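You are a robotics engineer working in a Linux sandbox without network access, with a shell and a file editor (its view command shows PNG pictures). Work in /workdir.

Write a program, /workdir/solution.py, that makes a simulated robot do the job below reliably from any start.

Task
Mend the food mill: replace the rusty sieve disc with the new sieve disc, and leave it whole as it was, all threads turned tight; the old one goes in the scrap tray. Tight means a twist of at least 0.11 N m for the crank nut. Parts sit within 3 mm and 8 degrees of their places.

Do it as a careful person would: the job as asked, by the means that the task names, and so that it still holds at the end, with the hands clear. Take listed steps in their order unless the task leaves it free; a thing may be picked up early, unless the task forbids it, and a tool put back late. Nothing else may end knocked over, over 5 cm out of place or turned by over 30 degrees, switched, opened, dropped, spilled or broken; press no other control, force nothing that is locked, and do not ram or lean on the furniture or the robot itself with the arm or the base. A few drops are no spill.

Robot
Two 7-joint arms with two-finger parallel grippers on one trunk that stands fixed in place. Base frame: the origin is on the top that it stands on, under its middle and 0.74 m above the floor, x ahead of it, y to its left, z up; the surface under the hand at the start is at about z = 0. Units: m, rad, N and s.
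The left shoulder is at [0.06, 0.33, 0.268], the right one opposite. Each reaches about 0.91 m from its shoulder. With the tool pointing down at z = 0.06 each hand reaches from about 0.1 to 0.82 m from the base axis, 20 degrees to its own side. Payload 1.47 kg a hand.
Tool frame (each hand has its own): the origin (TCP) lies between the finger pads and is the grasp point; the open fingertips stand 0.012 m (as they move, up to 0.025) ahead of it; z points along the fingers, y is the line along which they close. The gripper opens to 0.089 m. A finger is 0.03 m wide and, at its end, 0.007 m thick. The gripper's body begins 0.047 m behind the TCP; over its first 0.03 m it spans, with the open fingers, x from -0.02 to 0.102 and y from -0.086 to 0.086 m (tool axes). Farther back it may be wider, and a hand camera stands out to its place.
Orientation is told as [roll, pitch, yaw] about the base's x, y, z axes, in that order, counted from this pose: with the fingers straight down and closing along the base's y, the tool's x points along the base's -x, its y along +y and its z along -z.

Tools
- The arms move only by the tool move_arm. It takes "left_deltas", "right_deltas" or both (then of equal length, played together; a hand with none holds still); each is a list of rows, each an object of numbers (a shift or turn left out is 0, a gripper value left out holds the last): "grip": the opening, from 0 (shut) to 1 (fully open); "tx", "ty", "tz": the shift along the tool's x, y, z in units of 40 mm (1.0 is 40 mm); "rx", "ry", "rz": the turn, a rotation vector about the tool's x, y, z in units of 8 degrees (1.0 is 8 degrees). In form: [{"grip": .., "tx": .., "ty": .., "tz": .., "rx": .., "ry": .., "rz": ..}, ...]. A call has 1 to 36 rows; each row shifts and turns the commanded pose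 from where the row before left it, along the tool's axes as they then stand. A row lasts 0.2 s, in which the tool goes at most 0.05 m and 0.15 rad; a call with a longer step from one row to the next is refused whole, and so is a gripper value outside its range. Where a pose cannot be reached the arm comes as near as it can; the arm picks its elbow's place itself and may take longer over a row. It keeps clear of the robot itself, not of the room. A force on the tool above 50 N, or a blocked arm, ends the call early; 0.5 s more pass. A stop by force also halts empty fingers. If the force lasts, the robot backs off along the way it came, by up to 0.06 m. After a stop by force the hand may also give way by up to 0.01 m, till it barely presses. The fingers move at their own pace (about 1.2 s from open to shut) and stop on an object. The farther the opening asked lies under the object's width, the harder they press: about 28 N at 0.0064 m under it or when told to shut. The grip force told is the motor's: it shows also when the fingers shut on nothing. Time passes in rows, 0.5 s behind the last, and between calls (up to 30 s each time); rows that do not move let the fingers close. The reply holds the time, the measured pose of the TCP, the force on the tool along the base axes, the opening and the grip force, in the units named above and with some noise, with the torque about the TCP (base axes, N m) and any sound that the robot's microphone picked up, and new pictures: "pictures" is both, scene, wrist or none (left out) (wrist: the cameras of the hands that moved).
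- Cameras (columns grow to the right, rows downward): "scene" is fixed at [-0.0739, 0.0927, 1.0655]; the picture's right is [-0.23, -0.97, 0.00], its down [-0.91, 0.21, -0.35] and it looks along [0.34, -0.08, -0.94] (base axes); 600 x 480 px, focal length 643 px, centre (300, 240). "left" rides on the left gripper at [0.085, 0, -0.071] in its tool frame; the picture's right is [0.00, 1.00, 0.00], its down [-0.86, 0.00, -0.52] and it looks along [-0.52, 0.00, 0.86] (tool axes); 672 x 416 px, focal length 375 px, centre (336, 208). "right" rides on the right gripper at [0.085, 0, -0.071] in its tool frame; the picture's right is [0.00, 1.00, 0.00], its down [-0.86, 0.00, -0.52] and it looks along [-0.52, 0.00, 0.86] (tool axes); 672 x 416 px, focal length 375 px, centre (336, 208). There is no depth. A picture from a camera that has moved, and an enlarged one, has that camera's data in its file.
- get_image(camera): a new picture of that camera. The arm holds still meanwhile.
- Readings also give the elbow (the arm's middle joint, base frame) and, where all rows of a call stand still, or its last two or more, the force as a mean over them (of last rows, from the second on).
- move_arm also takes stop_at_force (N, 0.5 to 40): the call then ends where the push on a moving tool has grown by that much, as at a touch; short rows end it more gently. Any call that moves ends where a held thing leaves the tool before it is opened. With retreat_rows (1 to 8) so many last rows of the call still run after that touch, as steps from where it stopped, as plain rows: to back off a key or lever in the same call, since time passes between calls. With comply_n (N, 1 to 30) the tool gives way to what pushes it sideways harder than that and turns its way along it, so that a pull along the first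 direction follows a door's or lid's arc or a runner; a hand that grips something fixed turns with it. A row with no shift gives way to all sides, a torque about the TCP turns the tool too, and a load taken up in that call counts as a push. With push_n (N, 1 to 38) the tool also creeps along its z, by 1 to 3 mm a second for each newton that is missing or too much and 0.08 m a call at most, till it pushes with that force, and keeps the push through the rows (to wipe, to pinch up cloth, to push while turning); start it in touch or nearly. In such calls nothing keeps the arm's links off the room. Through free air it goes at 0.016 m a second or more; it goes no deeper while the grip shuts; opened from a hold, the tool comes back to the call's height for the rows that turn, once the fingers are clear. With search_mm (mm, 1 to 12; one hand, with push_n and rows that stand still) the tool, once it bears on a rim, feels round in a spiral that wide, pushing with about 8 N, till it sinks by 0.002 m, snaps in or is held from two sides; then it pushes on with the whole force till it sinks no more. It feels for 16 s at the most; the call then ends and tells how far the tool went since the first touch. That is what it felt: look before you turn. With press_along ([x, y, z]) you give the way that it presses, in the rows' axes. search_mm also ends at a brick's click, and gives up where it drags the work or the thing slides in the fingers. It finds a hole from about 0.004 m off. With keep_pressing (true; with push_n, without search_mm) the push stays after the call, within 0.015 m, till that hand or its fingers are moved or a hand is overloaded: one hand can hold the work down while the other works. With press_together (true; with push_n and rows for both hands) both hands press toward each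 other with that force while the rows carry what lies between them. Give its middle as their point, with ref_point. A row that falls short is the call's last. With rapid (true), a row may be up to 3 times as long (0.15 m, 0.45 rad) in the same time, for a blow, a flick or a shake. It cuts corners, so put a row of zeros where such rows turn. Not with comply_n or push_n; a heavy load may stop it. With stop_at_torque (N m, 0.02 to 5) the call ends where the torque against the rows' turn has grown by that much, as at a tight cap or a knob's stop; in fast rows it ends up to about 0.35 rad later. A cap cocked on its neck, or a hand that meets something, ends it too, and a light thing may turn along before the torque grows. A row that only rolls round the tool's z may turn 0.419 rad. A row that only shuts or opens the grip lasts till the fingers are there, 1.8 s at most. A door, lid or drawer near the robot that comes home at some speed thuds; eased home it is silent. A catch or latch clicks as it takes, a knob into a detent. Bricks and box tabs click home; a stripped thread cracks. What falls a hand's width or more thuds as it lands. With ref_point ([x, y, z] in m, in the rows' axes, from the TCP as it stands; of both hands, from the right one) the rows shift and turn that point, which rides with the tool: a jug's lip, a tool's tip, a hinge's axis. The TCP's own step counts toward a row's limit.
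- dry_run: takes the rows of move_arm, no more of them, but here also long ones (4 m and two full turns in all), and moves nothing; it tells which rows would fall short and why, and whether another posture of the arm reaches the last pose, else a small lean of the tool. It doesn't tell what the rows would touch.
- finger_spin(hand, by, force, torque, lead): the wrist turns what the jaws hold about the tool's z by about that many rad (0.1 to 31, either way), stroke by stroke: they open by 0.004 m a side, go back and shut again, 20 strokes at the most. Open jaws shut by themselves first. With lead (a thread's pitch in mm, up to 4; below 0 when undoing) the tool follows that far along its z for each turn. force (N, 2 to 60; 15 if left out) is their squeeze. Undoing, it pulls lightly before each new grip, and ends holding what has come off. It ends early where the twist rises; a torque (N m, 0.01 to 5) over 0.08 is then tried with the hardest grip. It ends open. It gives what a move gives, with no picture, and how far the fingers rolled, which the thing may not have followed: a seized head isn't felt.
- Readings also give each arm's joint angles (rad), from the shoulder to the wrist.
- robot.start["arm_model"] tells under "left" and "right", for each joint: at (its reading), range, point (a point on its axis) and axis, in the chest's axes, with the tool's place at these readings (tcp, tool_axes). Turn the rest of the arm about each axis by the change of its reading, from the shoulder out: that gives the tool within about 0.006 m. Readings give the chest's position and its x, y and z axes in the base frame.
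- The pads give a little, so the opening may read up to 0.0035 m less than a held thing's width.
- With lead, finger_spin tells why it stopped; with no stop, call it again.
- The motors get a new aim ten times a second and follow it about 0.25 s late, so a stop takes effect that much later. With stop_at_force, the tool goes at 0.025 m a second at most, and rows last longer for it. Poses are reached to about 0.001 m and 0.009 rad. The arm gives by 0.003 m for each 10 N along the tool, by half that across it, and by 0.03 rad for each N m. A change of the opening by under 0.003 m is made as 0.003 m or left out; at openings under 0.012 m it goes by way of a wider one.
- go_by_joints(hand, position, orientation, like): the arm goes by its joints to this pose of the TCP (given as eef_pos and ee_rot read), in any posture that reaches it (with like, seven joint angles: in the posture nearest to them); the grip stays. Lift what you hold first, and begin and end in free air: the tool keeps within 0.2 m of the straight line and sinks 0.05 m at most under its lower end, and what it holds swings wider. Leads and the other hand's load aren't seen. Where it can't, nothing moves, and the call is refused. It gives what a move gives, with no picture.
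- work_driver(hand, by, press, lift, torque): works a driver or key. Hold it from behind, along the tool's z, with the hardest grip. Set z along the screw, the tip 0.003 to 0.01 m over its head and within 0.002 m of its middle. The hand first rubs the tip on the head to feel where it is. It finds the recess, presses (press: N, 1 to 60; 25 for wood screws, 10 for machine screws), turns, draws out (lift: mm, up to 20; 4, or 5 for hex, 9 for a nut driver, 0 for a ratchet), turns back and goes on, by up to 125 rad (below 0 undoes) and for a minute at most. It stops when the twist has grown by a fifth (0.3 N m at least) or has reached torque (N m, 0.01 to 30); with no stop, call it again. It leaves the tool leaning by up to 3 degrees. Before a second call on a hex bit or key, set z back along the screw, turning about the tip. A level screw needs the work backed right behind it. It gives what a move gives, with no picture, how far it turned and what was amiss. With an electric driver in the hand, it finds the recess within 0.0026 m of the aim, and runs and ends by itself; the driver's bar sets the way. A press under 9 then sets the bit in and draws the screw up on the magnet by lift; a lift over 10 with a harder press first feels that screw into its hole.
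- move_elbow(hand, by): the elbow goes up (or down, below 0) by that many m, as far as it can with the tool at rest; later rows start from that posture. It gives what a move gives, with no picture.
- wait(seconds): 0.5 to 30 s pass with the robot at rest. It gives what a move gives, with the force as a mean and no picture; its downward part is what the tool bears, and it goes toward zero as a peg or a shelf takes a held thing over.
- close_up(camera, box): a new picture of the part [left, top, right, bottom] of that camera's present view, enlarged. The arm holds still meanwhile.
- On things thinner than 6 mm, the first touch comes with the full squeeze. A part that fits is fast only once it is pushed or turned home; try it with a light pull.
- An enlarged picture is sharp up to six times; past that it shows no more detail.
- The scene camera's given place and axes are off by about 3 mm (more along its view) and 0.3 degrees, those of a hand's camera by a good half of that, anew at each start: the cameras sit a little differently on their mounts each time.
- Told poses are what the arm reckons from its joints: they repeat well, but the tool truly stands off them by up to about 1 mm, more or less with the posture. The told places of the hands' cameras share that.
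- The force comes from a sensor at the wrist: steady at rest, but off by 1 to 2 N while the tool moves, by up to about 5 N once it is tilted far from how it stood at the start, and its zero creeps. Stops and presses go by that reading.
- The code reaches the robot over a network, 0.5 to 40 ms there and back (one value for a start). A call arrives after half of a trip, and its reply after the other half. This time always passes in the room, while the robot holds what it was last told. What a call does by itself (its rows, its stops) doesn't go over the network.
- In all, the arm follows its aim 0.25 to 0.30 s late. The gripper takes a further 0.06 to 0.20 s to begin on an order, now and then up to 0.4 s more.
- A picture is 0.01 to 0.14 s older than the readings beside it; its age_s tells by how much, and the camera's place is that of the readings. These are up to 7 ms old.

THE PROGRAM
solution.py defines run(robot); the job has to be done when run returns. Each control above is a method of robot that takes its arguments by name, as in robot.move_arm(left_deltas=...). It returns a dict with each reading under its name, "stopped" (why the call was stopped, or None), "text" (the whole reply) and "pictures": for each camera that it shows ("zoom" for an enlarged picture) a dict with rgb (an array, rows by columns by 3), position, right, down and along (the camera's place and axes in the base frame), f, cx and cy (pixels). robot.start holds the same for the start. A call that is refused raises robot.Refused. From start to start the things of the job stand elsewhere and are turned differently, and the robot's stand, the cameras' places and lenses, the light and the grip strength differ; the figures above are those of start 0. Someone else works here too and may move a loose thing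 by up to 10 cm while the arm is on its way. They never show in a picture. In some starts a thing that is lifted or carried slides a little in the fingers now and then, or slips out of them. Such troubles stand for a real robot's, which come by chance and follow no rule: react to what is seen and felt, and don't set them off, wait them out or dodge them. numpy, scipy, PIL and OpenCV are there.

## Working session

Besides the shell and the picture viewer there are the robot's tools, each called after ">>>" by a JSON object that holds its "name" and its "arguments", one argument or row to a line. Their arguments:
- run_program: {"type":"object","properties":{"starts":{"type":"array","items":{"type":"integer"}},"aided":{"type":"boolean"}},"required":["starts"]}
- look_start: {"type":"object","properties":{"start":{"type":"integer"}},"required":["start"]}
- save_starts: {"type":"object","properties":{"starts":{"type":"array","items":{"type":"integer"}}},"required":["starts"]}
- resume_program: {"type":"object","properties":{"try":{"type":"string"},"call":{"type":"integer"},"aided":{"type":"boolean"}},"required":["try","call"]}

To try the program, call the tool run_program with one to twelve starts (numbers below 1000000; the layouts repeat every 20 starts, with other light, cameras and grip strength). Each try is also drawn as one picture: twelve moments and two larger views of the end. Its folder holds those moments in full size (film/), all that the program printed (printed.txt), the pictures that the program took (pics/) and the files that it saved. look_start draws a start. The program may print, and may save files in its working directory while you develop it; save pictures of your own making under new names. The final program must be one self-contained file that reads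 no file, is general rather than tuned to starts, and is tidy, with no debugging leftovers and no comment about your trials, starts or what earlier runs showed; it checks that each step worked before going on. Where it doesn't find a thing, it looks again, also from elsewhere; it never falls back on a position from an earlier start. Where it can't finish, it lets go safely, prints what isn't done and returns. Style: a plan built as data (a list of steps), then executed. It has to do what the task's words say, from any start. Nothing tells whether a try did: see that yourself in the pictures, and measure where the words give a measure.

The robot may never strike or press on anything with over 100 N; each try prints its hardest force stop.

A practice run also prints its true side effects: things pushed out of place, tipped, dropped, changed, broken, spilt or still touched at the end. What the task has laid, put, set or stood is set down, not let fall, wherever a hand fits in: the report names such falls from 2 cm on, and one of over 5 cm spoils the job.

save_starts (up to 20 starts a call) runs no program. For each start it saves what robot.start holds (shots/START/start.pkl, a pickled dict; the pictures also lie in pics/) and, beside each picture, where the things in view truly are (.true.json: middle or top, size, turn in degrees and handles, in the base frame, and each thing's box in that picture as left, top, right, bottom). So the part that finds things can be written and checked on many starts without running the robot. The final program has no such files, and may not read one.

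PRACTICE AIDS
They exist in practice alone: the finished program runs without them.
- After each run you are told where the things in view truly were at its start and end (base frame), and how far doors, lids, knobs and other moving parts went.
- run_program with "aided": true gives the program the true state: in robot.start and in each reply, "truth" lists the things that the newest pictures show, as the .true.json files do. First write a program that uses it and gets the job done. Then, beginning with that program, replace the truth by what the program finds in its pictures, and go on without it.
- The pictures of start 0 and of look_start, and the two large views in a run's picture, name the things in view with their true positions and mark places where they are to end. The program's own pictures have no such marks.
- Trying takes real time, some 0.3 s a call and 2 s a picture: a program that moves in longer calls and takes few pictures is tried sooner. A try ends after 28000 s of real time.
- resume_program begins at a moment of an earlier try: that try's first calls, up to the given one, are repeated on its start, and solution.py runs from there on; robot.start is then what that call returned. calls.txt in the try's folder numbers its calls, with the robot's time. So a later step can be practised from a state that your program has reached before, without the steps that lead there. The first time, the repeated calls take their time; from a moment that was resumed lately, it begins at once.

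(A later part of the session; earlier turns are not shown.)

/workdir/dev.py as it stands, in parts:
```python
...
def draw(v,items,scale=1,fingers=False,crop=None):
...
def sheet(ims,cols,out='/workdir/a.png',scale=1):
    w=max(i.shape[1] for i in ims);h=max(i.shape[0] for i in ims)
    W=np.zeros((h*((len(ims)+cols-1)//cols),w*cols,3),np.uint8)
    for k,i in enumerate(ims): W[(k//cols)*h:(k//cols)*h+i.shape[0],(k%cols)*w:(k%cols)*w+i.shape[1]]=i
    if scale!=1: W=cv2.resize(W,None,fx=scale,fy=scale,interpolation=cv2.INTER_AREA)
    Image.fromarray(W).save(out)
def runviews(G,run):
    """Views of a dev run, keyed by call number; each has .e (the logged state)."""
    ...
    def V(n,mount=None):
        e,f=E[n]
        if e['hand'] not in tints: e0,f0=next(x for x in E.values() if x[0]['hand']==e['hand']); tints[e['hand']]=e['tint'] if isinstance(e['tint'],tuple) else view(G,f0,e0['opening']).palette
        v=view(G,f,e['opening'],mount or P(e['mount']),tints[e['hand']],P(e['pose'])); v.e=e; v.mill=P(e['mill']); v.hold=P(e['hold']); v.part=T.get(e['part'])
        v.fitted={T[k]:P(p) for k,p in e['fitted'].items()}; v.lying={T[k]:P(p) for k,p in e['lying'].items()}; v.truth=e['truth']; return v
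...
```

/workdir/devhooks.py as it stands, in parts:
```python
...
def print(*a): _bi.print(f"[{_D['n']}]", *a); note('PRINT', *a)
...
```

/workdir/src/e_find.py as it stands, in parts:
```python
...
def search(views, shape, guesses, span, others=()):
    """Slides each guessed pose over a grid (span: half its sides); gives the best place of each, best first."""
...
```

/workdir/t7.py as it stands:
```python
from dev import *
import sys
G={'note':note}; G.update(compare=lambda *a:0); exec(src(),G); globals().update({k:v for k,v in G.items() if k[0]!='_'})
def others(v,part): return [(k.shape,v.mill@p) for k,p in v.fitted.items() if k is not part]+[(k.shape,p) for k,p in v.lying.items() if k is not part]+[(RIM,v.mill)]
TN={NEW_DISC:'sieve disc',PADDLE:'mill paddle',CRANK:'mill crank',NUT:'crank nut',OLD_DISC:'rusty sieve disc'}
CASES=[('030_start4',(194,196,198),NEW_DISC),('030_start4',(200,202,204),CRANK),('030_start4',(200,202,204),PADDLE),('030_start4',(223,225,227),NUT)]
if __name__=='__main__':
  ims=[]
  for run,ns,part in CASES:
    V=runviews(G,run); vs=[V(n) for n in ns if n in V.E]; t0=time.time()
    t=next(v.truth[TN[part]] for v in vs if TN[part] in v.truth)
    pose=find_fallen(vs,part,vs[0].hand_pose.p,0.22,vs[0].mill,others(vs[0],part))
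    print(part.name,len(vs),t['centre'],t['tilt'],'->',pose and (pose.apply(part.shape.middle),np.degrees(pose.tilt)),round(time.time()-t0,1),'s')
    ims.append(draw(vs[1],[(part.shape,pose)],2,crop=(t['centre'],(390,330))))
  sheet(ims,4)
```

>>> {"name": "run_program", "arguments": {
  "starts": [1,3,5,6,8,9],
  "aided": true
}}

```text
start 1: the program ran to its end; ended at 666 s after 290 calls; force stops 0; side effects: none; picture: runs/036_start1/film.png
truly, at the start (base frame, m): food mill bowl middle [0.208, -0.015, 0.059], turned -85.0 degrees; sieve disc middle [0.336, -0.268, 0.01], turned 176.0 degrees; mill paddle middle [0.203, -0.075, 0.07], turned -85.0 degrees; mill crank middle [0.206, -0.099, 0.11], turned -85.0 degrees; crank nut middle [0.203, -0.066, 0.117], turned -85.0 degrees; rusty sieve disc middle [0.203, -0.066, 0.042], turned -85.0 degrees; scrap tray inside top [0.3, 0.27, 0.004], turned -90.0 degrees; leaflet middle [0.601, 0.019, 0.133], turned -109.0 degrees; scrap tray middle [0.3, 0.27, 0.01], turned -90.0 degrees
truly, at the end (base frame, m): food mill bowl middle [0.209, -0.016, 0.059], turned -86.0 degrees; sieve disc middle [0.252, -0.137, 0.102], turned -167.0 degrees; mill paddle middle [0.441, -0.351, 0.022], turned -128.0 degrees; mill crank middle [0.467, -0.36, 0.017], turned -149.0 degrees; crank nut middle [0.378, 0.07, 0.009], turned 100.0 degrees; rusty sieve disc middle [0.299, 0.27, 0.014], turned -41.0 degrees; scrap tray inside top [0.3, 0.27, 0.004], turned -90.0 degrees
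[121] FORCED DROP paddle 0.72
[122] SOUND thud
[123] lift the paddle out and lay it aside: the paddle slipped out of the fingers
[155] FORCED DROP rusty sieve disc 0.15
[157] put the rusty disc in the scrap tray: the rusty sieve disc slipped out of the fingers
[232] FORCED DROP new sieve disc 0.62
[234] put the new disc in: the new sieve disc slipped out of the fingers
[248] put the new disc in: there is no way to take the new sieve disc
[255] put the new disc in: there is no way to take the new sieve disc
[262] put the new disc in: there is no way to take the new sieve disc
[269] put the new disc in: there is no way to take the new sieve disc
[276] put the new disc in: there is no way to take the new sieve disc
[283] put the new disc in: there is no way to take the new sieve disc
[290] put the new disc in: there is no way to take the new sieve disc
[290] Not done: put the new disc in; put the paddle back; put the crank back; start the crank nut on its thread; turn the crank nut tight; check that the mill is whole; take the hands clear

start 3: the program ran to its end; ended at 645 s after 283 calls; force stops 0; side effects: none; picture: runs/036_start3/film.png
truly, at the start (base frame, m): food mill bowl middle [0.247, -0.044, 0.059], turned -110.0 degrees; sieve disc middle [0.303, -0.353, 0.01], turned -136.0 degrees; mill paddle middle [0.219, -0.097, 0.07], turned -110.0 degrees; mill crank middle [0.211, -0.119, 0.11], turned -110.0 degrees; crank nut middle [0.222, -0.089, 0.117], turned -110.0 degrees; rusty sieve disc middle [0.222, -0.089, 0.042], turned -110.0 degrees; leaflet middle [0.608, -0.1, 0.133], turned -75.0 degrees; scrap tray middle [0.3, 0.27, 0.01], turned -90.0 degrees
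truly, at the end (base frame, m): food mill bowl middle [0.25, -0.042, 0.059], turned -108.0 degrees; sieve disc middle [0.303, -0.353, 0.01], turned -136.0 degrees; mill paddle middle [0.494, -0.315, 0.034], turned -150.0 degrees; mill crank middle [0.248, -0.174, 0.015], turned 175.0 degrees; crank nut middle [0.415, -0.228, 0.009], turned 51.0 degrees; rusty sieve disc middle [0.227, -0.088, 0.042], turned -108.0 degrees
[78] FORCED DROP crank nut 0.95
[79] SOUND thud
[80] undo the crank nut and lay it aside: the crank nut slipped out of the fingers
[99] FORCED DROP crank 0.21
[100] SOUND thud
[101] lift the crank off and lay it aside: the crank slipped out of the fingers
[133] lift the crank off and lay it aside: the crank slipped out of the fingers
[198] lift the crank off and lay it aside: the right hand met something on its way down
[209] lift the crank off and lay it aside: the right hand met something on its way down
[220] lift the crank off and lay it aside: the right hand met something on its way down
[269] lift the crank off and lay it aside: there is no way to take the crank
[276] lift the crank off and lay it aside: there is no way to take the crank
[283] lift the crank off and lay it aside: there is no way to take the crank
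[283] Not done: lift the crank off and lay it aside; lift the paddle out and lay it aside; put the rusty disc in the scrap tray; put the new disc in; put the paddle back; put the crank back; start the crank nut on its thread; turn the crank nut tight; check that the mill is whole; take the hands clear

start 5: the program ran to its end; ended at 547 s after 243 calls; force stops 0; side effects: none; picture: runs/036_start5/film.png
truly, at the start (base frame, m): food mill bowl middle [0.38, -0.017, 0.059], turned -60.0 degrees; mill paddle middle [0.402, -0.074, 0.07], turned -60.0 degrees; mill crank middle [0.414, -0.094, 0.11], turned -60.0 degrees; crank nut middle [0.398, -0.066, 0.117], turned -60.0 degrees; rusty sieve disc middle [0.398, -0.066, 0.042], turned -60.0 degrees; scrap tray inside top [0.3, 0.27, 0.004], turned -90.0 degrees; leaflet middle [0.668, -0.004, 0.133], turned -89.0 degrees; scrap tray middle [0.3, 0.27, 0.01], turned -90.0 degrees
truly, at the end (base frame, m): food mill bowl middle [0.379, -0.017, 0.059], turned -61.0 degrees; sieve disc middle [0.197, -0.311, 0.01], turned 17.0 degrees; mill paddle middle [0.399, -0.398, 0.034], turned -92.0 degrees; mill crank middle [0.41, -0.425, 0.009], turned 171.0 degrees; crank nut middle [0.34, -0.28, 0.009], turned 55.0 degrees; rusty sieve disc middle [0.397, -0.066, 0.042], turned -61.0 degrees; scrap tray inside top [0.3, 0.27, 0.004], turned -90.0 degrees
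[96] FORCED DROP crank 0.12
[98] lift the crank off and lay it aside: the crank slipped out of the fingers
[158] lift the crank off and lay it aside: the right hand met something on its way down
[172] lift the crank off and lay it aside: the fingers shut to 0.0 m, not on the crank
[191] lift the crank off and lay it aside: the right hand met something on its way down
[201] lift the crank off and lay it aside: the right hand met something on its way down
[213] lift the crank off and lay it aside: the hand met something on its way down to the crank
[226] lift the crank off and lay it aside: the right hand met something on its way down
[240] lift the crank off and lay it aside: the hand met something on its way down to the crank
[243] Not done: lift the crank off and lay it aside; lift the paddle out and lay it aside; put the rusty disc in the scrap tray; put the new disc in; put the paddle back; put the crank back; start the crank nut on its thread; turn the crank nut tight; check that the mill is whole; take the hands clear

start 6: the program ran to its end; ended at 768 s after 360 calls; force stops 0; side effects: none; picture: runs/036_start6/film.png
truly, at the start (base frame, m): food mill bowl middle [0.342, -0.044, 0.059], turned -89.0 degrees; sieve disc middle [0.241, -0.284, 0.01], turned -93.0 degrees; mill paddle middle [0.334, -0.104, 0.07], turned -89.0 degrees; mill crank middle [0.335, -0.127, 0.11], turned -89.0 degrees; crank nut middle [0.334, -0.095, 0.117], turned -89.0 degrees; rusty sieve disc middle [0.334, -0.095, 0.042], turned -89.0 degrees; scrap tray inside top [0.3, 0.27, 0.004], turned -90.0 degrees; leaflet middle [0.621, -0.071, 0.133], turned -104.0 degrees
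truly, at the end (base frame, m): food mill bowl middle [0.34, -0.044, 0.059], turned -90.0 degrees; sieve disc middle [0.332, -0.095, 0.042], turned -50.0 degrees; mill paddle middle [0.604, 0.235, 0.02], turned -171.0 degrees; mill crank middle [0.46, -0.4, 0.017], turned 179.0 degrees; crank nut middle [0.371, -0.319, 0.009], turned -95.0 degrees; rusty sieve disc middle [0.301, 0.271, 0.014], turned -41.0 degrees; scrap tray inside top [0.3, 0.27, 0.004], turned -90.0 degrees; leaflet middle [0.647, -0.076, 0.133], turned -109.0 degrees; scrap tray middle [0.3, 0.27, 0.01], turned -90.0 degrees
[200] FORCED DROP paddle 0.0
[201] SOUND thud
[202] put the paddle back: the paddle slipped out of the fingers
[262] put the paddle back: the right hand met something on its way down
[283] put the paddle back: the hand met something on its way down to the paddle
[305] put the paddle back: the paddle slipped out of the fingers
[319] put the paddle back: the left hand met something on its way down
[331] put the paddle back: the left hand met something on its way down
[344] put the paddle back: the left hand met something on its way down
[357] put the paddle back: the left hand met something on its way down
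[360] take the hands clear: the left hand fell short of [0.635 0.154 0.176]
[360] Not done: put the paddle back; put the crank back; start the crank nut on its thread; turn the crank nut tight; check that the mill is whole; take the hands clear

start 8: the program ran to its end; ended at 950 s after 414 calls; force stops 0; side effects: mill sieve old was dropped, not set down; mill sieve was dropped, not set down; mill crank was dropped, not set down; mill paddle was dropped, not set down; picture: runs/036_start8/film.png
truly, at the start (base frame, m): food mill bowl middle [0.379, -0.146, 0.059], turned -75.0 degrees; sieve disc middle [0.209, -0.45, 0.01], turned -15.0 degrees; mill paddle middle [0.386, -0.206, 0.07], turned -75.0 degrees; mill crank middle [0.393, -0.228, 0.11], turned -75.0 degrees; crank nut middle [0.384, -0.197, 0.117], turned -75.0 degrees; rusty sieve disc middle [0.384, -0.197, 0.042], turned -75.0 degrees; scrap tray inside top [0.3, 0.12, 0.004], turned -90.0 degrees; scrap tray middle [0.3, 0.12, 0.01], turned -90.0 degrees; leaflet middle [0.647, -0.24, 0.133], turned -89.0 degrees
truly, at the end (base frame, m): 
[98] FORCED DROP crank 0.76
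[99] SOUND thud
[100] lift the crank off and lay it aside: the crank slipped out of the fingers
[129] lift the crank off and lay it aside: the hand met something on its way down to the crank
[147] lift the crank off and lay it aside: the crank slipped out of the fingers
[163] lift the crank off and lay it aside: the hand met something on its way down to the crank
[219] FORCED DROP paddle 0.98
[220] SOUND thud
[221] lift the paddle out and lay it aside: the paddle slipped out of the fingers
[278] FORCED DROP rusty sieve disc 0.74
[279] SOUND thud
[280] put the rusty disc in the scrap tray: the rusty sieve disc slipped out of the fingers
[356] FORCED DROP new sieve disc 0.56
[358] put the new disc in: the new sieve disc slipped out of the fingers
[372] put the new disc in: there is no way to take the new sieve disc
[379] put the new disc in: there is no way to take the new sieve disc
[386] put the new disc in: there is no way to take the new sieve disc
[393] put the new disc in: there is no way to take the new sieve disc
[400] put the new disc in: there is no way to take the new sieve disc
[407] put the new disc in: there is no way to take the new sieve disc
[414] put the new disc in: there is no way to take the new sieve disc
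[414] Not done: put the new disc in; put the paddle back; put the crank back; start the crank nut on its thread; turn the crank nut tight; check that the mill is whole; take the hands clear

start 9: the program ran to its end; ended at 1077 s after 594 calls; force stops 0; side effects: none; picture: runs/036_start9/film.png
truly, at the start (base frame, m): food mill bowl middle [0.321, -0.017, 0.059], turned -90.0 degrees; sieve disc middle [0.227, -0.27, 0.01], turned -167.0 degrees; mill paddle middle [0.313, -0.077, 0.07], turned -90.0 degrees; mill crank middle [0.313, -0.1, 0.11], turned -90.0 degrees; crank nut middle [0.313, -0.068, 0.117], turned -90.0 degrees; rusty sieve disc middle [0.313, -0.068, 0.042], turned -90.0 degrees; scrap tray inside top [0.25, 0.32, 0.004], turned -90.0 degrees; leaflet middle [0.585, 0.006, 0.133], turned -99.0 degrees; scrap tray middle [0.25, 0.32, 0.01], turned -90.0 degrees
truly, at the end (base frame, m): food mill bowl middle [0.321, -0.018, 0.059], turned -90.0 degrees; sieve disc middle [0.314, -0.07, 0.042], turned 147.0 degrees; mill paddle middle [0.313, -0.078, 0.07], turned -92.0 degrees; mill crank middle [0.312, -0.101, 0.11], turned -94.0 degrees; crank nut middle [0.314, -0.07, 0.117], turned 14.0 degrees; rusty sieve disc middle [0.25, 0.32, 0.014], turned -57.0 degrees; scrap tray inside top [0.25, 0.32, 0.004], turned -90.0 degrees
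[73] FORCED DROP crank nut 0.63
[74] SOUND thud
[75] undo the crank nut and lay it aside: the crank nut slipped out of the fingers
[145] undo the crank nut and lay it aside: the right hand fell short of [ 0.344 -0.391  0.117]
[185] SOUND thud
[185] lift the crank off and lay it aside: the crank slipped out of the fingers
[229] FORCED DROP rusty sieve disc 0.07
[231] put the rusty disc in the scrap tray: the rusty sieve disc slipped out of the fingers
[329] FORCED DROP paddle 0.0
[330] SOUND thud
[331] put the paddle back: the paddle slipped out of the fingers
[422] put the paddle back: there is no way to take the paddle
[479] put the paddle back: there is no way to take the paddle
[594] The mill is mended.
```

```bash
cd /workdir; cat > lg.sh <<'E'
#!/bin/bash
# lg.sh run from to [width]
awk -v a=$2 -v b=$3 '{match($0,/\[[0-9]+/); n=substr($0,RSTART+1,RLENGTH-1)+0; if(n>=a&&n<=b) print}' runs/$1/log.txt | sed 's/array//g; s/np.float64//g; s/  */ /g' | cut -c1-${4:-170}
E
chmod +x lg.sh; ./lg.sh 036_start1 232 250; ./lg.sh 036_start8 356 372; cat > lastv.py <<'E'
# lastv.py run:n ...   the view logged at or before call n, with the beliefs drawn
from t7 import *
ims=[]; sc=float(os.environ.get('S',0.65))
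for a in sys.argv[1:]:
    run,ns=a.split(':'); V=runviews(G,run)
    for n in map(int,ns.split(',')):
        v=V(max(k for k in V.ns if k<=n)); it=[(k.shape,p) for k,p in v.lying.items()]+([(v.part.shape,v.hand_pose@v.hold)] if v.part else [])
        im=draw(v,it if os.environ.get('D','1')=='1' else []); cv2.putText(im,f"{run[4:]} {v.e['n']}",(5,20),0,0.6,(255,255,255),2); ims.append(im)
sheet(ims,int(os.environ.get('C',3)),scale=sc)
E
python3 lastv.py 036_start1:237,239,241 036_start8:361,363,365
```

```text
 [232 443s] PRINT FORCED DROP new sieve disc 0.62
 [234 446s] PRINT put the new disc in: the new sieve disc slipped out of the fingers
 [241 458s] rim 0.7086 [ 0.2058 -0.0671 0. ]
 [241 458s] handle 0.8862 -85.6442
 [241 458s] truth food mill bowl err mm [ 1.7 0.6 -0. ] yaw -85.6 -86.0 tilt 0.0 0 at [0.209, -0.016, 0.059]
 [241 458s] anchors 46575
 [241 458s] anchors 6739
 [241 458s] fallen new sieve disc [((0.78), ([ 0.253, -0.137, 0.096]), 180), ((0.78), ([ 0.253, -0.137, 0.096]), 180), ((0.72), ([ 0.253, -0.137, 0.092]), 1), ((0.72), ([
 [247 473s] rim 0.5677 [ 0.2055 -0.0678 0. ]
 [247 473s] truth food mill bowl err mm [ 1.4 -0. -0. ] yaw -85.6 -86.0 tilt 0.0 0 at [0.209, -0.016, 0.059]
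 [247 473s] anchors 47677
 [247 473s] anchors 7432
 [247 473s] fallen new sieve disc [((0.81), ([ 0.254, -0.137, 0.096]), 179), ((0.8), ([ 0.254, -0.137, 0.096]), 178), ((0.79), ([ 0.254, -0.137, 0.096]), 179), ((0.79), (
 [247 473s] truth new sieve disc err mm [ 1.6 -0.4 3.6] yaw 133.2 -167.0 tilt 179.2 0 at [0.252, -0.137, 0.102]
 [247 473s] none right 0 0 0
 [248 485s] none left 0 0 0
 [248 485s] none right 0 0 0
 [248 485s] none left 0 0 0
 [248 485s] PRINT put the new disc in: there is no way to take the new sieve disc
 [356 793s] PRINT FORCED DROP new sieve disc 0.56
 [358 797s] PRINT put the new disc in: the new sieve disc slipped out of the fingers
 [365 810s] rim 0.8631 [ 0.3846 -0.1942 0. ]
 [365 810s] handle 0.668 -73.8967
 [365 810s] anchors 42977
 [365 810s] anchors 12456
 [365 810s] fallen new sieve disc [((0.93), ([ 0.28 , -0.367, 0.021]), 179), ((0.92), ([ 0.28 , -0.367, 0.022]), 179), ((0.92), ([ 0.28 , -0.367, 0.022]), 180), ((0.92), 
 [371 825s] anchors 14369
 [371 825s] anchors 5803
 [371 825s] fallen new sieve disc [((0.96), ([ 0.281, -0.368, 0.022]), 180), ((0.96), ([ 0.281, -0.368, 0.022]), 180), ((0.2), ([ 0.374, -0.157, 0.051]), 53), ((0.17), ([
 [371 825s] none right 0 0 0
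 [372 832s] none left 0 0 0
 [372 832s] none right 0 0 0
 [372 832s] none left 0 0 0
 [372 832s] PRINT put the new disc in: there is no way to take the new sieve disc
```

View /workdir/a.png

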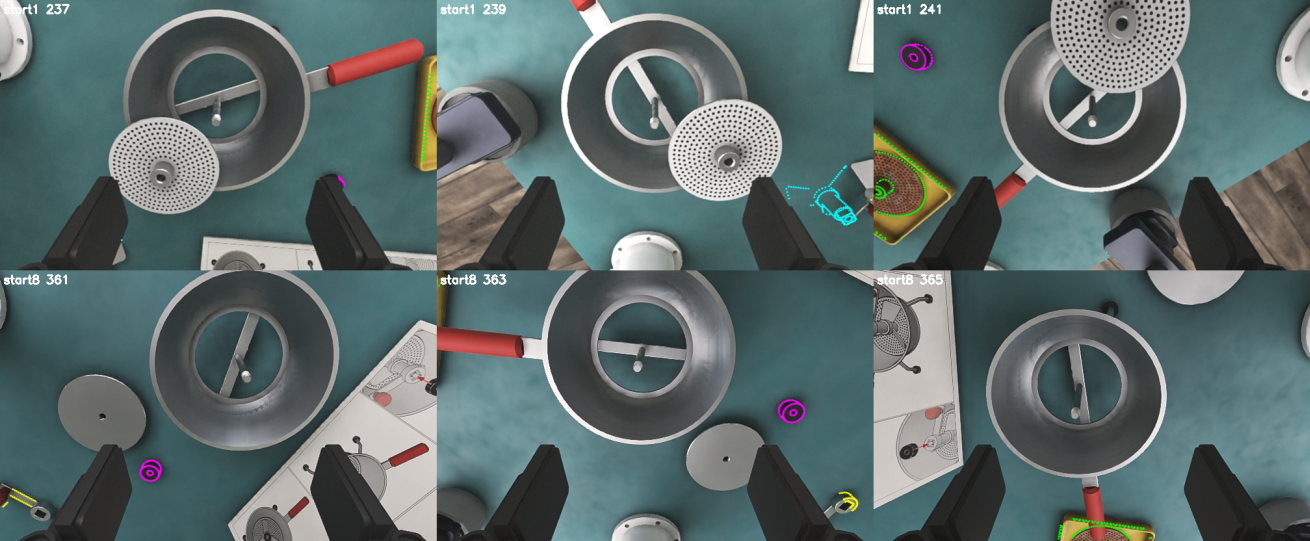

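```bash
cd /workdir; for r in 035_start11 035_start20 035_start23 036_start9 036_start3 036_start6 036_start8; do grep -n "STOP" runs/$r/log.txt | sed "s/^/$r /" | cut -c1-140; done; head -c 600 runs/036_start9/calls.txt; sed -n 183,187p runs/036_start9/calls.txt | cut -c1-250; python3 - <<'E'
import re,glob,numpy as np
rows={}
for f in sorted(glob.glob('/workdir/runs/03[3-6]*/log.txt')):
    for l in open(f):
        m=re.search(r'\] held ([a-z ]+) ([-\d.]+) \[([^\]]*)\] \[([^\]]*)\] ([-\d.]+) \| ([-\d.]+) \[([^\]]*)\] \[([^\]]*)\]',l)
        if m:
            a,b=float(m[2]),float(m[6]); p,t=(m[7],m[8]) if b>a+0.05 else (m[3],m[4])
            rows.setdefault(m[1],[]).append((f[14:25],max(a,b),np.array(p.split(),float),np.array(t.split(),float)))
for k,v in rows.items():
    z=np.array([r[2][2] for r in v]); print(k,len(v),'median z',np.median(z)); print('   ',[(r[0][2:].replace('_start','_').strip('/'),round(r[1],2),r[2][0],r[2][2],round(r[3][1])) for r in v if abs(r[2][2]-np.median(z))>1.5 and r[1]>0.5][:14].__repr__().replace('np.float64',''))
E
```

```text
035_start11 77:  [95 187s] STOP move_arm stopped in row 10 (right hand): the held thing left the tool; the commanded pose is now the measure
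035_start20 201:  [250 467s] STOP move_arm stopped in row 10 (right hand): the held thing left the tool; the commanded pose is now the measu
035_start20 227:  [299 566s] STOP move_arm stopped in row 5 (right hand): the held thing left the tool; the commanded pose is now the measur
035_start23 140:  [184 357s] STOP move_arm stopped in row 6 (right hand): the held thing left the tool; the commanded pose is now the measur
036_start9 134:  [185 415s] STOP move_arm stopped in row 22 (right hand): the held thing left the tool; the commanded pose is now the measur
036_start3 114:  [133 283s] STOP move_arm stopped in row 18 (right hand): the held thing left the tool; the commanded pose is now the measur
036_start6 221:  [305 634s] STOP move_arm stopped in row 4 (right hand): the held thing left the tool; the commanded pose is now the measure
036_start8 113:  [147 332s] STOP move_arm stopped in row 4 (right hand): the held thing left the tool; the commanded pose is now the measure
1 4.2 s move_arm
2 6.8 s move_arm
3 6.8 s get_image
4 9.0 s move_arm
5 9.0 s get_image
6 12.9 s move_arm
7 16.8 s move_arm
8 16.9 s get_image
9 19.1 s move_arm
10 19.1 s get_image
11 24.4 s move_arm
12 24.4 s get_image
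13 28.1 s move_arm
14 28.1 s get_image
15 31.8 s move_arm
16 31.8 s get_image
17 35.5 s move_arm
18 35.5 s get_image
19 37.2 s dry_run
20 38.5 s move_arm
21 39.9 s move_arm
22 39.9 s get_image
23 43.5 s move_arm
24 44.2 s move_arm
25 44.2 s get_image
26 45.7 s move_arm
27 51.5 s move_arm
28 54.8 s move_arm
29 56.2 s move_arm
30 57.0 s move_arm
31 57.7 s move_arm
32 63.5 s move_a183 408.4 s dry_run
184 410.2 s move_arm
185 414.8 s move_arm
186 415.9 s move_arm
187 421.9 s move_arm
crank nut 43 median z -27.2
    [('4_12', 0.51, (-1.1), (-17.2), 24), ('4_12', 0.57, (9.9), (-16.2), 21), ('4_21', 0.55, (9.6), (-32.9), 26), ('4_21', 0.51, (0.5), (-21.6), -10), ('4_21', 0.52, (14.0), (-21.9), -50), ('4_21', 0.59, (12.4), (-21.9), -50), ('5_11', 0.73, (0.7), (-23.1), 1), ('6_9', 0.67, (-0.1), (-15.6), -146)]
crank 28 median z -27.95
    [('5_11', 0.72, (4.1), (-30.3), 4), ('5_11', 0.73, (-0.8), (-30.1), 4), ('5_20', 0.81, (27.0), (-21.5), 10), ('6_8', 0.6, (-26.3), (-18.3), 12), ('6_8', 0.6, (-26.3), (-18.3), 12)]
paddle 29 median z -64.1
    [('5_12', 0.63, (3.1), (-67.0), 1), ('5_20', 0.68, (-1.4), (-67.4), 1), ('6_8', 0.67, (-32.8), (-48.4), 31)]
rusty sieve disc 29 median z -39.9
    [('5_22', 0.58, (-0.5), (-43.0), 0), ('5_22', 0.66, (-1.4), (-42.6), 0), ('6_1', 0.73, (-0.3), (-32.3), 1), ('6_1', 0.67, (0.4), (-32.8), 0), ('6_1', 0.64, (-0.0), (-32.3), 0), ('6_8', 0.76, (-0.3), (-32.0), 0), ('6_8', 0.81, (-1.4), (-32.4), 0), ('6_8', 0.76, (-1.2), (-32.3), 0), ('6_9', 0.76, (-1.5), (-30.9), 0), ('6_9', 0.7, (0.4), (-37.4), 0), ('6_9', 0.61, (0.2), (-37.6), 0)]
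new sieve disc 11 median z -32.2
    []
```

```bash
cd /workdir; ./lg.sh 036_start3 96 270 150 | grep -v "truth food\|handle\|rim \|anchors\| dry "; python3 lastv.py 036_start3:108,140,146,192,215,268
```

```text
 [98 196s] spot [ 0.45 -0.42 0. ] 0.4423
 [99 196s] chosen right 0.0432 35 0 [ 0.4416 -0.3914 0.0277] [-0.3277 0.0399 -0. ] 1.1174
 [99 196s] PRINT FORCED DROP crank 0.21
 [100 198s] PRINT SOUND thud
 [101 199s] PRINT lift the crank off and lay it aside: the crank slipped out of the fingers
 [108 210s] near paddle 0.6604 [219.9 -88.5 36. ] -108.9786 [0. 0. 0.] 1
 [108 210s] fallen crank [((0.53), ([ 0.281, -0.123, 0.026]), 108), ((0.52), ([ 0.281, -0.123, 0.024]), 107), ((0.51), ([ 0.283, -0.125, 0.033]), 110)
 [114 223s] near paddle 0.6166 [219.8 -88.3 36. ] -109.9617 [0. 0. 0.] 1
 [114 223s] fallen crank [((0.5), ([ 0.286, -0.131, 0.053]), 99), ((0.47), ([ 0.285, -0.123, 0.034]), 100), ((0.46), ([ 0.283, -0.122, 0.026]), 99), (
 [114 223s] truth crank err mm [-0.5 -5.3 19.4] yaw -68.1 -100.0 tilt 99.2 90 at [0.296, -0.155, 0.015]
 [114 223s] none right 0 0 0
 [123 251s] mount left [-1.3 -0. -3.8] [-0.0585 0.1733 0. ] [0.84, 0.91, 0.95, 0.84]
 [123 251s] none left 0 0 0
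 [125 259s] chosen right 1.41 21 0 [ 0.3116 -0.1929 0.0327] [ 1.8 63.2 0. ] 0.6545
 [133 283s] STOP move_arm stopped in row 18 (right hand): the held thing left the tool; the commanded pose is now the measured one
 [133 283s] PRINT lift the crank off and lay it aside: the crank slipped out of the fingers
 [142 300s] near paddle 0.6052 [226.4 -87.9 36. ] -107.1046 [0. 0. 0.] 1
 [142 300s] fallen crank [((0.23), ([0.274, 0.119, 0.018]), 65), ((0.21), ([0.271, 0.124, 0.01 ]), 64), ((0.14), ([0.259, 0.053, 0.085]), 120), ((0.12
 [149 315s] near paddle 0.5553 [225.9 -87.4 36. ] -104.5634 [ 0. 0. -0.] 1
 [149 315s] fallen crank [((0.4), ([ 0.512, -0.136, 0.011]), 69), ((0.38), ([ 0.508, -0.122, 0.013]), 65), ((0.33), ([ 0.512, -0.129, 0.01 ]), 65), ((
 [155 330s] near paddle 0.6425 [227.2 -87.2 36. ] -105.8349 [0. 0. 0.] 1
 [155 330s] fallen crank [((0.28), ([ 0.514, -0.131, 0.014]), 86), ((0.28), ([ 0.545, -0.252, 0.014]), 82), ((0.25), ([ 0.519, -0.136, 0.016]), 102), 
 [161 342s] near paddle 0.5275 [226. -87.4 36. ] -106.1479 [0. 0. 0.] 1
 [161 342s] fallen crank [((0.0), ([ 0.226, -0.088, 0.092]), 1), ((-0.42), ([ 0.288, -0.131, 0.138]), 100), (-1.0, ([ 0.552, -0.281, 0.01 ]), 72), (-1
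 [167 355s] near paddle 0.5563 [226.8 -87.1 36. ] -107.2055 [0. 0. 0.] 1
 [167 355s] fallen crank [((0.61), ([ 0.281, -0.157, 0.026]), 107), ((0.6), ([ 0.281, -0.157, 0.026]), 107), ((0.6), ([ 0.28 , -0.156, 0.021]), 106), 
 [173 371s] near paddle 0.6227 [226.5 -87.6 36. ] -107.0746 [0. 0. 0.] 1
 [173 371s] fallen crank [((0.3), ([ 0.281, -0.157, 0.021]), 103), ((0.01), ([ 0.227, -0.087, 0.093]), 1), (-1.0, ([0.275, 0.05 , 0.075]), 62), (-1.0,
 [180 390s] fallen crank [((0.0), ([ 0.288, -0.132, 0.138]), 99), ((0.0), ([ 0.226, -0.088, 0.094]), 0), (-1.0, ([0.267, 0.079, 0.086]), 89), (-1.0, (
 [187 408s] fallen crank [((0.54), ([ 0.544, -0.239, 0.015]), 96), ((0.49), ([ 0.543, -0.233, 0.023]), 94), ((0.48), ([ 0.545, -0.24 , 0.024]), 100), 
 [193 420s] fallen crank [((0.32), ([ 0.545, -0.25 , 0.014]), 88), ((0.3), ([ 0.549, -0.273, 0.012]), 89), ((0.29), ([ 0.542, -0.228, 0.016]), 102), (
 [193 420s] truth crank err mm [307.9 -53.7 25. ] yaw 155.3 175.0 tilt 87.7 90 at [0.248, -0.174, 0.015]
 [193 420s] none right 0 0 0
 [194 425s] none left 0 0 0
 [195 425s] chosen right 2.5732 868 0 [ 0.5695 -0.2149 0.0797] [-43.9 -21.7 -0. ] 2.9196
 [198 434s] PRINT lift the crank off and lay it aside: the right hand met something on its way down
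 [205 448s] fallen crank [((0.34), ([ 0.539, -0.242, 0.018]), 105), ((0.33), ([ 0.538, -0.235, 0.016]), 106), ((0.3), ([ 0.539, -0.242, 0.02 ]), 104),
 [205 448s] truth crank err mm [314.4 -94.5 -2.8] yaw -72.4 175.0 tilt 105.0 90 at [0.248, -0.174, 0.015]
 [205 448s] none right 0 0 0
 [206 454s] none left 0 0 0
 [207 454s] chosen right 3.471 2 0 [ 0.5839 -0.295 0.0304] [ 6.6 2.9 -0. ] 2.9236
 [209 461s] PRINT lift the crank off and lay it aside: the right hand met something on its way down
 [216 474s] fallen crank [((0.36), ([ 0.545, -0.272, 0.017]), 87), ((0.27), ([ 0.514, -0.146, 0.013]), 87), ((0.25), ([ 0.54 , -0.241, 0.015]), 100), 
 [216 474s] truth crank err mm [306.3 -63.4 -0.1] yaw 98.1 175.0 tilt 87.4 90 at [0.248, -0.174, 0.015]
 [216 474s] none right 0 0 0
 [217 480s] none left 0 0 0
 [218 480s] chosen right 2.7997 40 0 [ 0.5611 -0.2032 0.0336] [ -5.3 -15.4 -0. ] 3.1482
 [220 489s] PRINT lift the crank off and lay it aside: the right hand met something on its way down
 [227 502s] fallen crank [((0.0), ([ 0.226, -0.088, 0.094]), 0), ((-0.6), ([ 0.545, -0.272, 0.017]), 87), (-1.0, ([ 0.61 , -0.261, 0.006]), 75), (-1.0
 [234 515s] fallen crank [((0.66), ([ 0.284, -0.158, 0.024]), 98), ((0.61), ([ 0.286, -0.159, 0.027]), 98), ((0.61), ([ 0.286, -0.16 , 0.031]), 96), (
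 [240 531s] near paddle 0.6241 [226.7 -87.6 36. ] -107.1892 [ 0. 0. -0.] 1
 [240 531s] fallen crank [((0.31), ([ 0.282, -0.158, 0.025]), 99), ((0.01), ([ 0.226, -0.088, 0.091]), 3), (-1.0, ([0.269, 0.069, 0.054]), 37), (-1.0,
 [240 531s] truth crank err mm [1.6 0.5 7.8] yaw 177.5 175.0 tilt 99.0 90 at [0.248, -0.174, 0.015]
 [240 531s] none right 0 0 0
 [241 538s] none left 0 0 0
 [241 538s] none right 0 0 0
 [241 538s] none left 0 0 0
 [242 538s] chosen right 0.0029 42 0 [ 0.2267 -0.0876 0.1 ] [ 0. 0. -0.] 1.044
 [248 551s] near paddle 0.6754 [226.2 -88.3 36. ] -106.1945 [0. 0. 0.] 1
 [248 551s] truth paddle err mm [-0.3 -1. -0. ] yaw -106.2 -106.0 tilt 0.0 0 at [0.224, -0.096, 0.07]
 [250 558s] spot [ 0.5 -0.31 0. ] 0.4504
 [251 558s] chosen right 0.0071 35 0 [ 0.5004 -0.3106 0.061 ] [ 0.1146 -0.2292 0. ] 0.8986
 [255 565s] held paddle 0.6944 [ -1.1 -0.5 -63.5] [-0.2588 -0.1062 -0. ] -0.1328 | 0.6644 [ -2. -0.4 -62.4] [ 0.1272 -0.021 -0. ] -0.0916
 [255 565s] truth paddle err mm [-1.5 -0.5 0.7] yaw -150.3 -150.0 tilt 0.3 0 at [0.493, -0.314, 0.121]
 [255 565s] ground 75 74
 [256 565s] chosen right 0.0071 35 0 [ 0.5009 -0.3103 0.0608] [ 0.0532 -0.2746 0. ] 0.8992
 [258 572s] contact True 0.003 0.1569
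 [261 575s] standing paddle [(0.75, ([ 0.501, -0.311, 0. ]), 1.0)]
 [261 575s] truth paddle err mm [-0.7 -0.5 0. ] yaw -150.6 -150.0 tilt 0.0 0 at [0.494, -0.315, 0.034]
 [268 587s] fallen crank [((0.32), ([ 0.281, -0.158, 0.02 ]), 99), ((0.0), ([ 0.226, -0.087, 0.094]), 1), (-1.0, ([0.266, 0.065, 0.05 ]), 39), (-1.0, 
 [268 587s] truth crank err mm [0.7 0.6 4.5] yaw 174.5 175.0 tilt 98.9 90 at [0.248, -0.174, 0.015]
 [268 587s] none right 0 0 0
 [269 594s] none left 0 0 0
 [269 594s] none right 0 0 0
 [269 594s] none left 0 0 0
 [269 594s] PRINT lift the crank off and lay it aside: there is no way to take the crank
```

View /workdir/a.png

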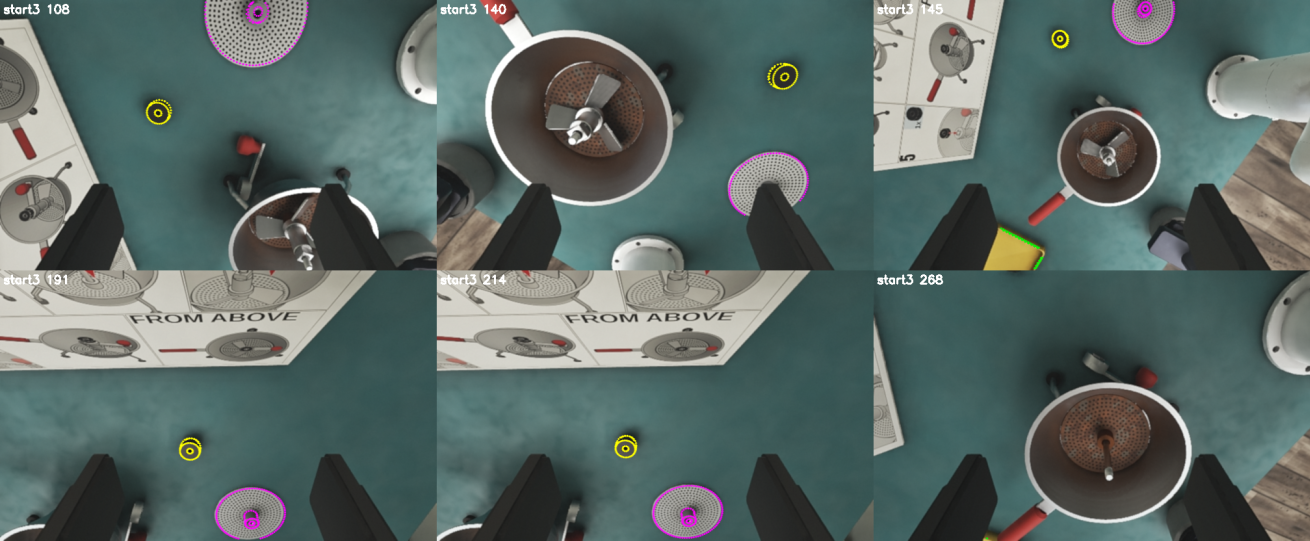

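```bash
cd /workdir; F='truth food\|handle\|rim \|anchors\| dry \|near paddle\|none \|ground\|spot\|mount'; ./lg.sh 036_start5 96 243 135 | grep -v "$F"; python3 lastv.py 036_start5:105,150,165,186,208,235
```

```text
 [96 182s] chosen right 0.0626 35 0 [ 0.4821 -0.3013 0.029 ] [ 0.6932 -0.5428 -0. ] 3.9935
 [96 182s] PRINT FORCED DROP crank 0.12
 [98 185s] PRINT lift the crank off and lay it aside: the crank slipped out of the fingers
 [105 197s] fallen crank [((0.63), ([ 0.443, -0.065, 0.06 ]), 171), ((0.62), ([ 0.443, -0.065, 0.058]), 167), ((0.61), ([ 0.443, -0.065
 [111 211s] fallen crank [((0.63), ([ 0.444, -0.064, 0.06 ]), 170), ((0.61), ([ 0.444, -0.064, 0.058]), 165), ((0.61), ([ 0.443, -0.065
 [111 211s] truth crank err mm [0.5 0.5 1.7] yaw 40.1 -135.0 tilt 169.7 170 at [0.419, -0.089, 0.047]
 [122 245s] chosen right 0.0009 42 0 [ 0.3953 -0.0648 0.1 ] [0. 0. 0.] 1.229
 [128 259s] truth paddle err mm [-0.6 0.4 -0. ] yaw -48.8 -49.0 tilt 0.0 0 at [0.402, -0.072, 0.07]
 [131 266s] chosen right 0.0012 35 0 [ 0.4002 -0.3905 0.0615] [-0.1146 -0. -0. ] 1.1988
 [135 273s] held paddle 0.5762 [ 0.1 -0.5 -64.2] [0.0811 0.2421 0. ] -0.3911 | 0.5667 [ -0.4 -0.2 -63.6] [ 0.1503 -0.0446 0. ] 0.2057
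 [135 273s] truth paddle err mm [ 0.1 -0. 0.1] yaw -95.8 -95.0 tilt 0.3 0 at [0.399, -0.399, 0.122]
 [136 273s] chosen right 0.001 35 0 [ 0.4005 -0.3895 0.0615] [-0.149 -0.2073 -0. ] 1.0517
 [138 280s] contact True 0.0051 0.0983
 [141 283s] standing paddle [(0.58, ([ 0.4 , -0.39, 0. ]), 1.0)]
 [141 283s] truth paddle err mm [ 0.2 -1. 0. ] yaw -90.8 -92.0 tilt 0.0 0 at [0.399, -0.398, 0.034]
 [148 296s] fallen crank [((0.41), ([ 0.572, -0.148, 0.012]), 74), ((0.4), ([ 0.571, -0.145, 0.013]), 74), ((0.39), ([ 0.571, -0.142, 0
 [154 310s] fallen crank [((0.33), ([ 0.574, -0.127, 0.021]), 98), ((0.32), ([ 0.571, -0.153, 0.016]), 82), ((0.31), ([ 0.574, -0.134, 
 [154 310s] truth crank err mm [179.4 329.9 11.1] yaw 94.1 171.0 tilt 98.4 165 at [0.41, -0.425, 0.009]
 [156 317s] chosen right 3.2542 103 0 [ 0.6012 -0.0647 0.038 ] [-12. -14.4 -0. ] 3.565
 [158 324s] PRINT lift the crank off and lay it aside: the right hand met something on its way down
 [164 336s] fallen crank [((0.33), ([ 0.612, -0.138, 0.019]), 86), ((0.33), ([ 0.614, -0.139, 0.013]), 87), ((0.03), ([ 0.396, -0.066, 
 [164 336s] truth crank err mm [216.6 319.5 8.4] yaw 88.8 171.0 tilt 86.1 165 at [0.41, -0.425, 0.009]
 [166 343s] chosen right 2.8714 65 0 [ 0.6274 -0.1457 0.0396] [-24.3 -12.9 0. ] 3.2917
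 [172 361s] PRINT lift the crank off and lay it aside: the fingers shut to 0.0 m, not on the crank
 [181 382s] fallen crank [((0.37), ([ 0.602, -0.037, 0.018]), 100), ((0.35), ([ 0.601, -0.042, 0.011]), 85), ((0.33), ([ 0.603, -0.055,
 [187 393s] fallen crank [((0.33), ([ 0.599, -0.028, 0.014]), 100), ((0.32), ([ 0.599, -0.029, 0.016]), 101), ((0.29), ([ 0.597, -0.027
 [187 393s] truth crank err mm [215. 373.1 4.4] yaw -74.1 171.0 tilt 100.0 165 at [0.41, -0.425, 0.009]
 [189 400s] chosen right 2.9879 47 0 [ 0.6462 -0.0826 0.0328] [-6.5 -4.1 -0. ] 3.2192
 [191 408s] PRINT lift the crank off and lay it aside: the right hand met something on its way down
 [197 420s] fallen crank [((0.33), ([ 0.602, -0.023, 0.017]), 102), ((0.32), ([ 0.603, -0.034, 0.011]), 88), ((0.31), ([ 0.6 , -0.018, 
 [197 420s] truth crank err mm [218. 377.2 6.6] yaw -75.1 171.0 tilt 101.5 165 at [0.41, -0.425, 0.009]
 [199 427s] chosen right 3.3589 59 2 [ 0.6471 -0.0723 0.0345] [13.5 -5.7 0. ] 3.1927
 [201 435s] PRINT lift the crank off and lay it aside: the right hand met something on its way down
 [207 446s] fallen crank [((0.33), ([ 0.603, -0.018, 0.016]), 103), ((0.32), ([ 0.605, -0.034, 0.015]), 85), ((0.32), ([ 0.602, -0.013,
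 [207 446s] truth crank err mm [218.3 381.8 4.4] yaw -74.3 171.0 tilt 102.5 165 at [0.41, -0.425, 0.009]
 [209 454s] chosen right 3.6323 29 4 [ 0.648 -0.0762 0.0355] [-8.5 17.2 0. ] 3.3069
 [213 466s] PRINT lift the crank off and lay it aside: the hand met something on its way down to the crank
 [221 484s] fallen crank [((0.32), ([ 0.604, -0.028, 0.013]), 86), ((0.31), ([ 0.603, -0.017, 0.017]), 102), ((0.31), ([ 0.603, -0.017,
 [221 484s] truth crank err mm [200.4 428.7 18.9] yaw 132.9 171.0 tilt 85.7 165 at [0.41, -0.425, 0.009]
 [223 491s] chosen right 2.6684 540 0 [0.6122 0.0246 0.0586] [-35.7 -0.6 0. ] 3.3562
 [226 501s] PRINT lift the crank off and lay it aside: the right hand met something on its way down
 [234 516s] fallen crank [((0.33), ([ 0.603, -0.01 , 0.016]), 101), ((0.32), ([ 0.602, -0.012, 0.021]), 100), ((0.32), ([ 0.605, -0.028
 [234 516s] truth crank err mm [217.5 388.8 6.4] yaw -78.1 171.0 tilt 101.1 165 at [0.41, -0.425, 0.009]
 [236 523s] chosen right 3.7093 64 6 [ 0.6437 -0.061 0.0389] [14. 18.2 -0. ] 3.2084
 [240 537s] PRINT lift the crank off and lay it aside: the hand met something on its way down to the crank
 [240 537s] ===== set down what is held
 [242 542s] ===== take the hands clear
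 [243 548s] PRINT Not done: lift the crank off and lay it aside; lift the paddle out and lay it aside; put the rusty disc in the scrap 
 [243 548s] end
```

View /workdir/a.png

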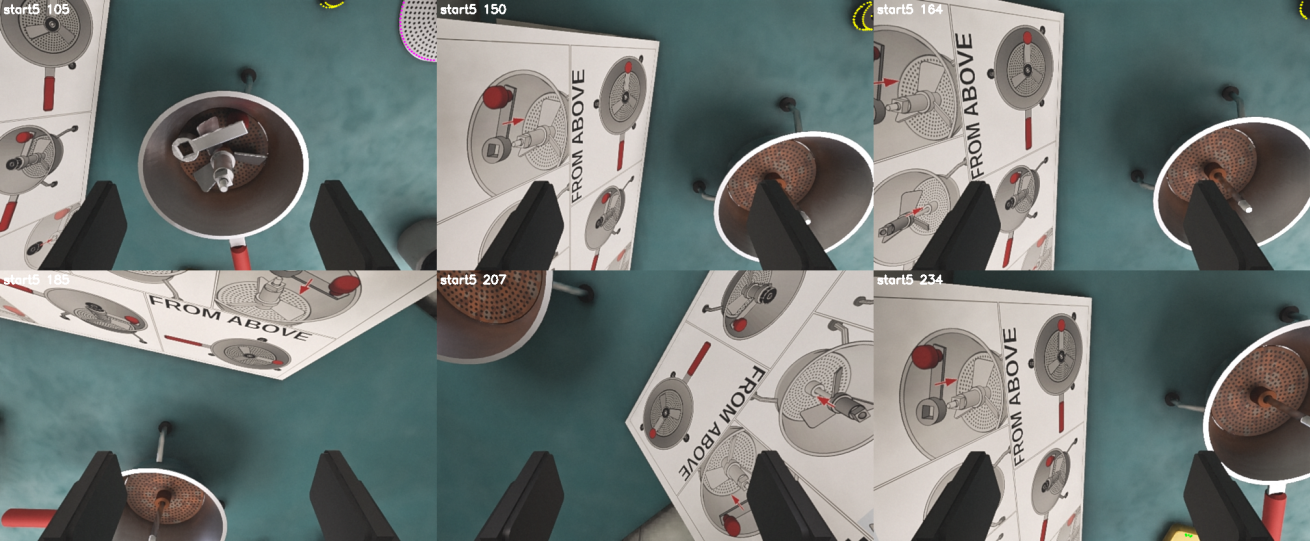

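```bash
cd /workdir; F='truth food\|handle\|rim \|anchors\| dry \|near paddle\|none \|ground\|spot\|mount'; ./lg.sh 036_start6 200 320 125 | grep -v "$F"; python3 lastv.py 036_start6:209,228,258,280,300,315
```

```text
 [200 375s] PRINT FORCED DROP paddle 0.0
 [201 376s] PRINT SOUND thud
 [202 377s] PRINT put the paddle back: the paddle slipped out of the fingers
 [209 390s] fallen paddle [((0.26), ([ 0.515, -0.151, 0.056]), 128), ((0.23), ([ 0.516, -0.152, 0.054]), 128), ((0.23), ([ 0.
 [216 407s] fallen paddle [((0.24), ([ 0.548, -0.097, 0.072]), 153), ((0.24), ([ 0.537, -0.106, 0.042]), 100), ((0.15), ([ 0.
 [222 423s] fallen paddle [((0.23), ([ 0.533, -0.101, 0.049]), 116), ((0.21), ([ 0.606, -0. , 0.049]), 74), ((0.18), ([ 0.533
 [228 440s] fallen paddle [((0.26), ([ 0.515, -0.268, 0.043]), 89), ((0.25), ([ 0.473, -0.205, 0.029]), 57), ((0.24), ([ 0.47
 [235 461s] fallen paddle [((0.19), ([0.332, 0.035, 0.096]), 160), ((0.18), ([0.328, 0.03 , 0.088]), 158), ((0.18), ([0.214, 
 [242 483s] fallen paddle [((0.22), ([ 0.766, -0.482, 0.038]), 71), ((0.22), ([ 0.503, -0.2 , 0.056]), 102), ((0.14), ([ 0.48
 [249 504s] fallen paddle [((0.45), ([0.593, 0.257, 0.041]), 114), ((0.07), ([ 0.412, -0.055, 0.093]), 150), ((0.06), ([ 0.40
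 [255 518s] fallen paddle [((0.48), ([0.595, 0.256, 0.04 ]), 117), ((0.46), ([0.594, 0.257, 0.039]), 114), ((0.46), ([0.593, 
 [255 518s] truth paddle err mm [-12. 29.1 54.4] yaw -138.1 -169.0 tilt 116.9 114 at [0.598, 0.225, 0.02]
 [260 526s] chosen right 3.4205 44 3 [0.6086 0.2109 0.0377] [ -7.8 -21. -0. ] 5.1772
 [262 536s] PRINT put the paddle back: the right hand met something on its way down
 [270 557s] fallen paddle [((0.52), ([0.593, 0.257, 0.037]), 113), ((0.51), ([0.594, 0.256, 0.039]), 116), ((0.47), ([0.594, 
 [270 557s] truth paddle err mm [-14.1 30.1 50.7] yaw -132.3 -169.0 tilt 112.5 114 at [0.598, 0.225, 0.02]
 [279 564s] chosen right 3.8062 49 9 [0.6081 0.2081 0.0373] [-11.5 -5. 0. ] 5.172
 [283 580s] PRINT put the paddle back: the hand met something on its way down to the paddle
 [292 604s] fallen paddle [((0.51), ([0.593, 0.257, 0.038]), 113), ((0.47), ([0.593, 0.257, 0.038]), 113), ((0.43), ([0.594, 
 [292 604s] truth paddle err mm [-14.1 30. 51.9] yaw -131.9 -169.0 tilt 112.8 114 at [0.598, 0.225, 0.02]
 [297 612s] chosen right 3.4492 55 5 [0.6062 0.2028 0.0378] [19.8 17.6 -0. ] 2.0448
 [305 634s] STOP move_arm stopped in row 4 (right hand): the held thing left the tool; the commanded pose is now the measured
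 [305 634s] PRINT put the paddle back: the paddle slipped out of the fingers
 [315 660s] fallen paddle [((0.52), ([0.599, 0.266, 0.038]), 114), ((0.39), ([0.601, 0.267, 0.041]), 118), ((0.36), ([0.6 , 0
 [315 660s] truth paddle err mm [-13.5 29.8 51.8] yaw -132.0 -171.0 tilt 113.8 114 at [0.604, 0.235, 0.02]
 [316 660s] chosen left 2.6097 41 0 [0.6187 0.2194 0.0361] [ 3.1 -29.8 0. ] 2.1458
 [319 670s] PRINT put the paddle back: the left hand met something on its way down
```

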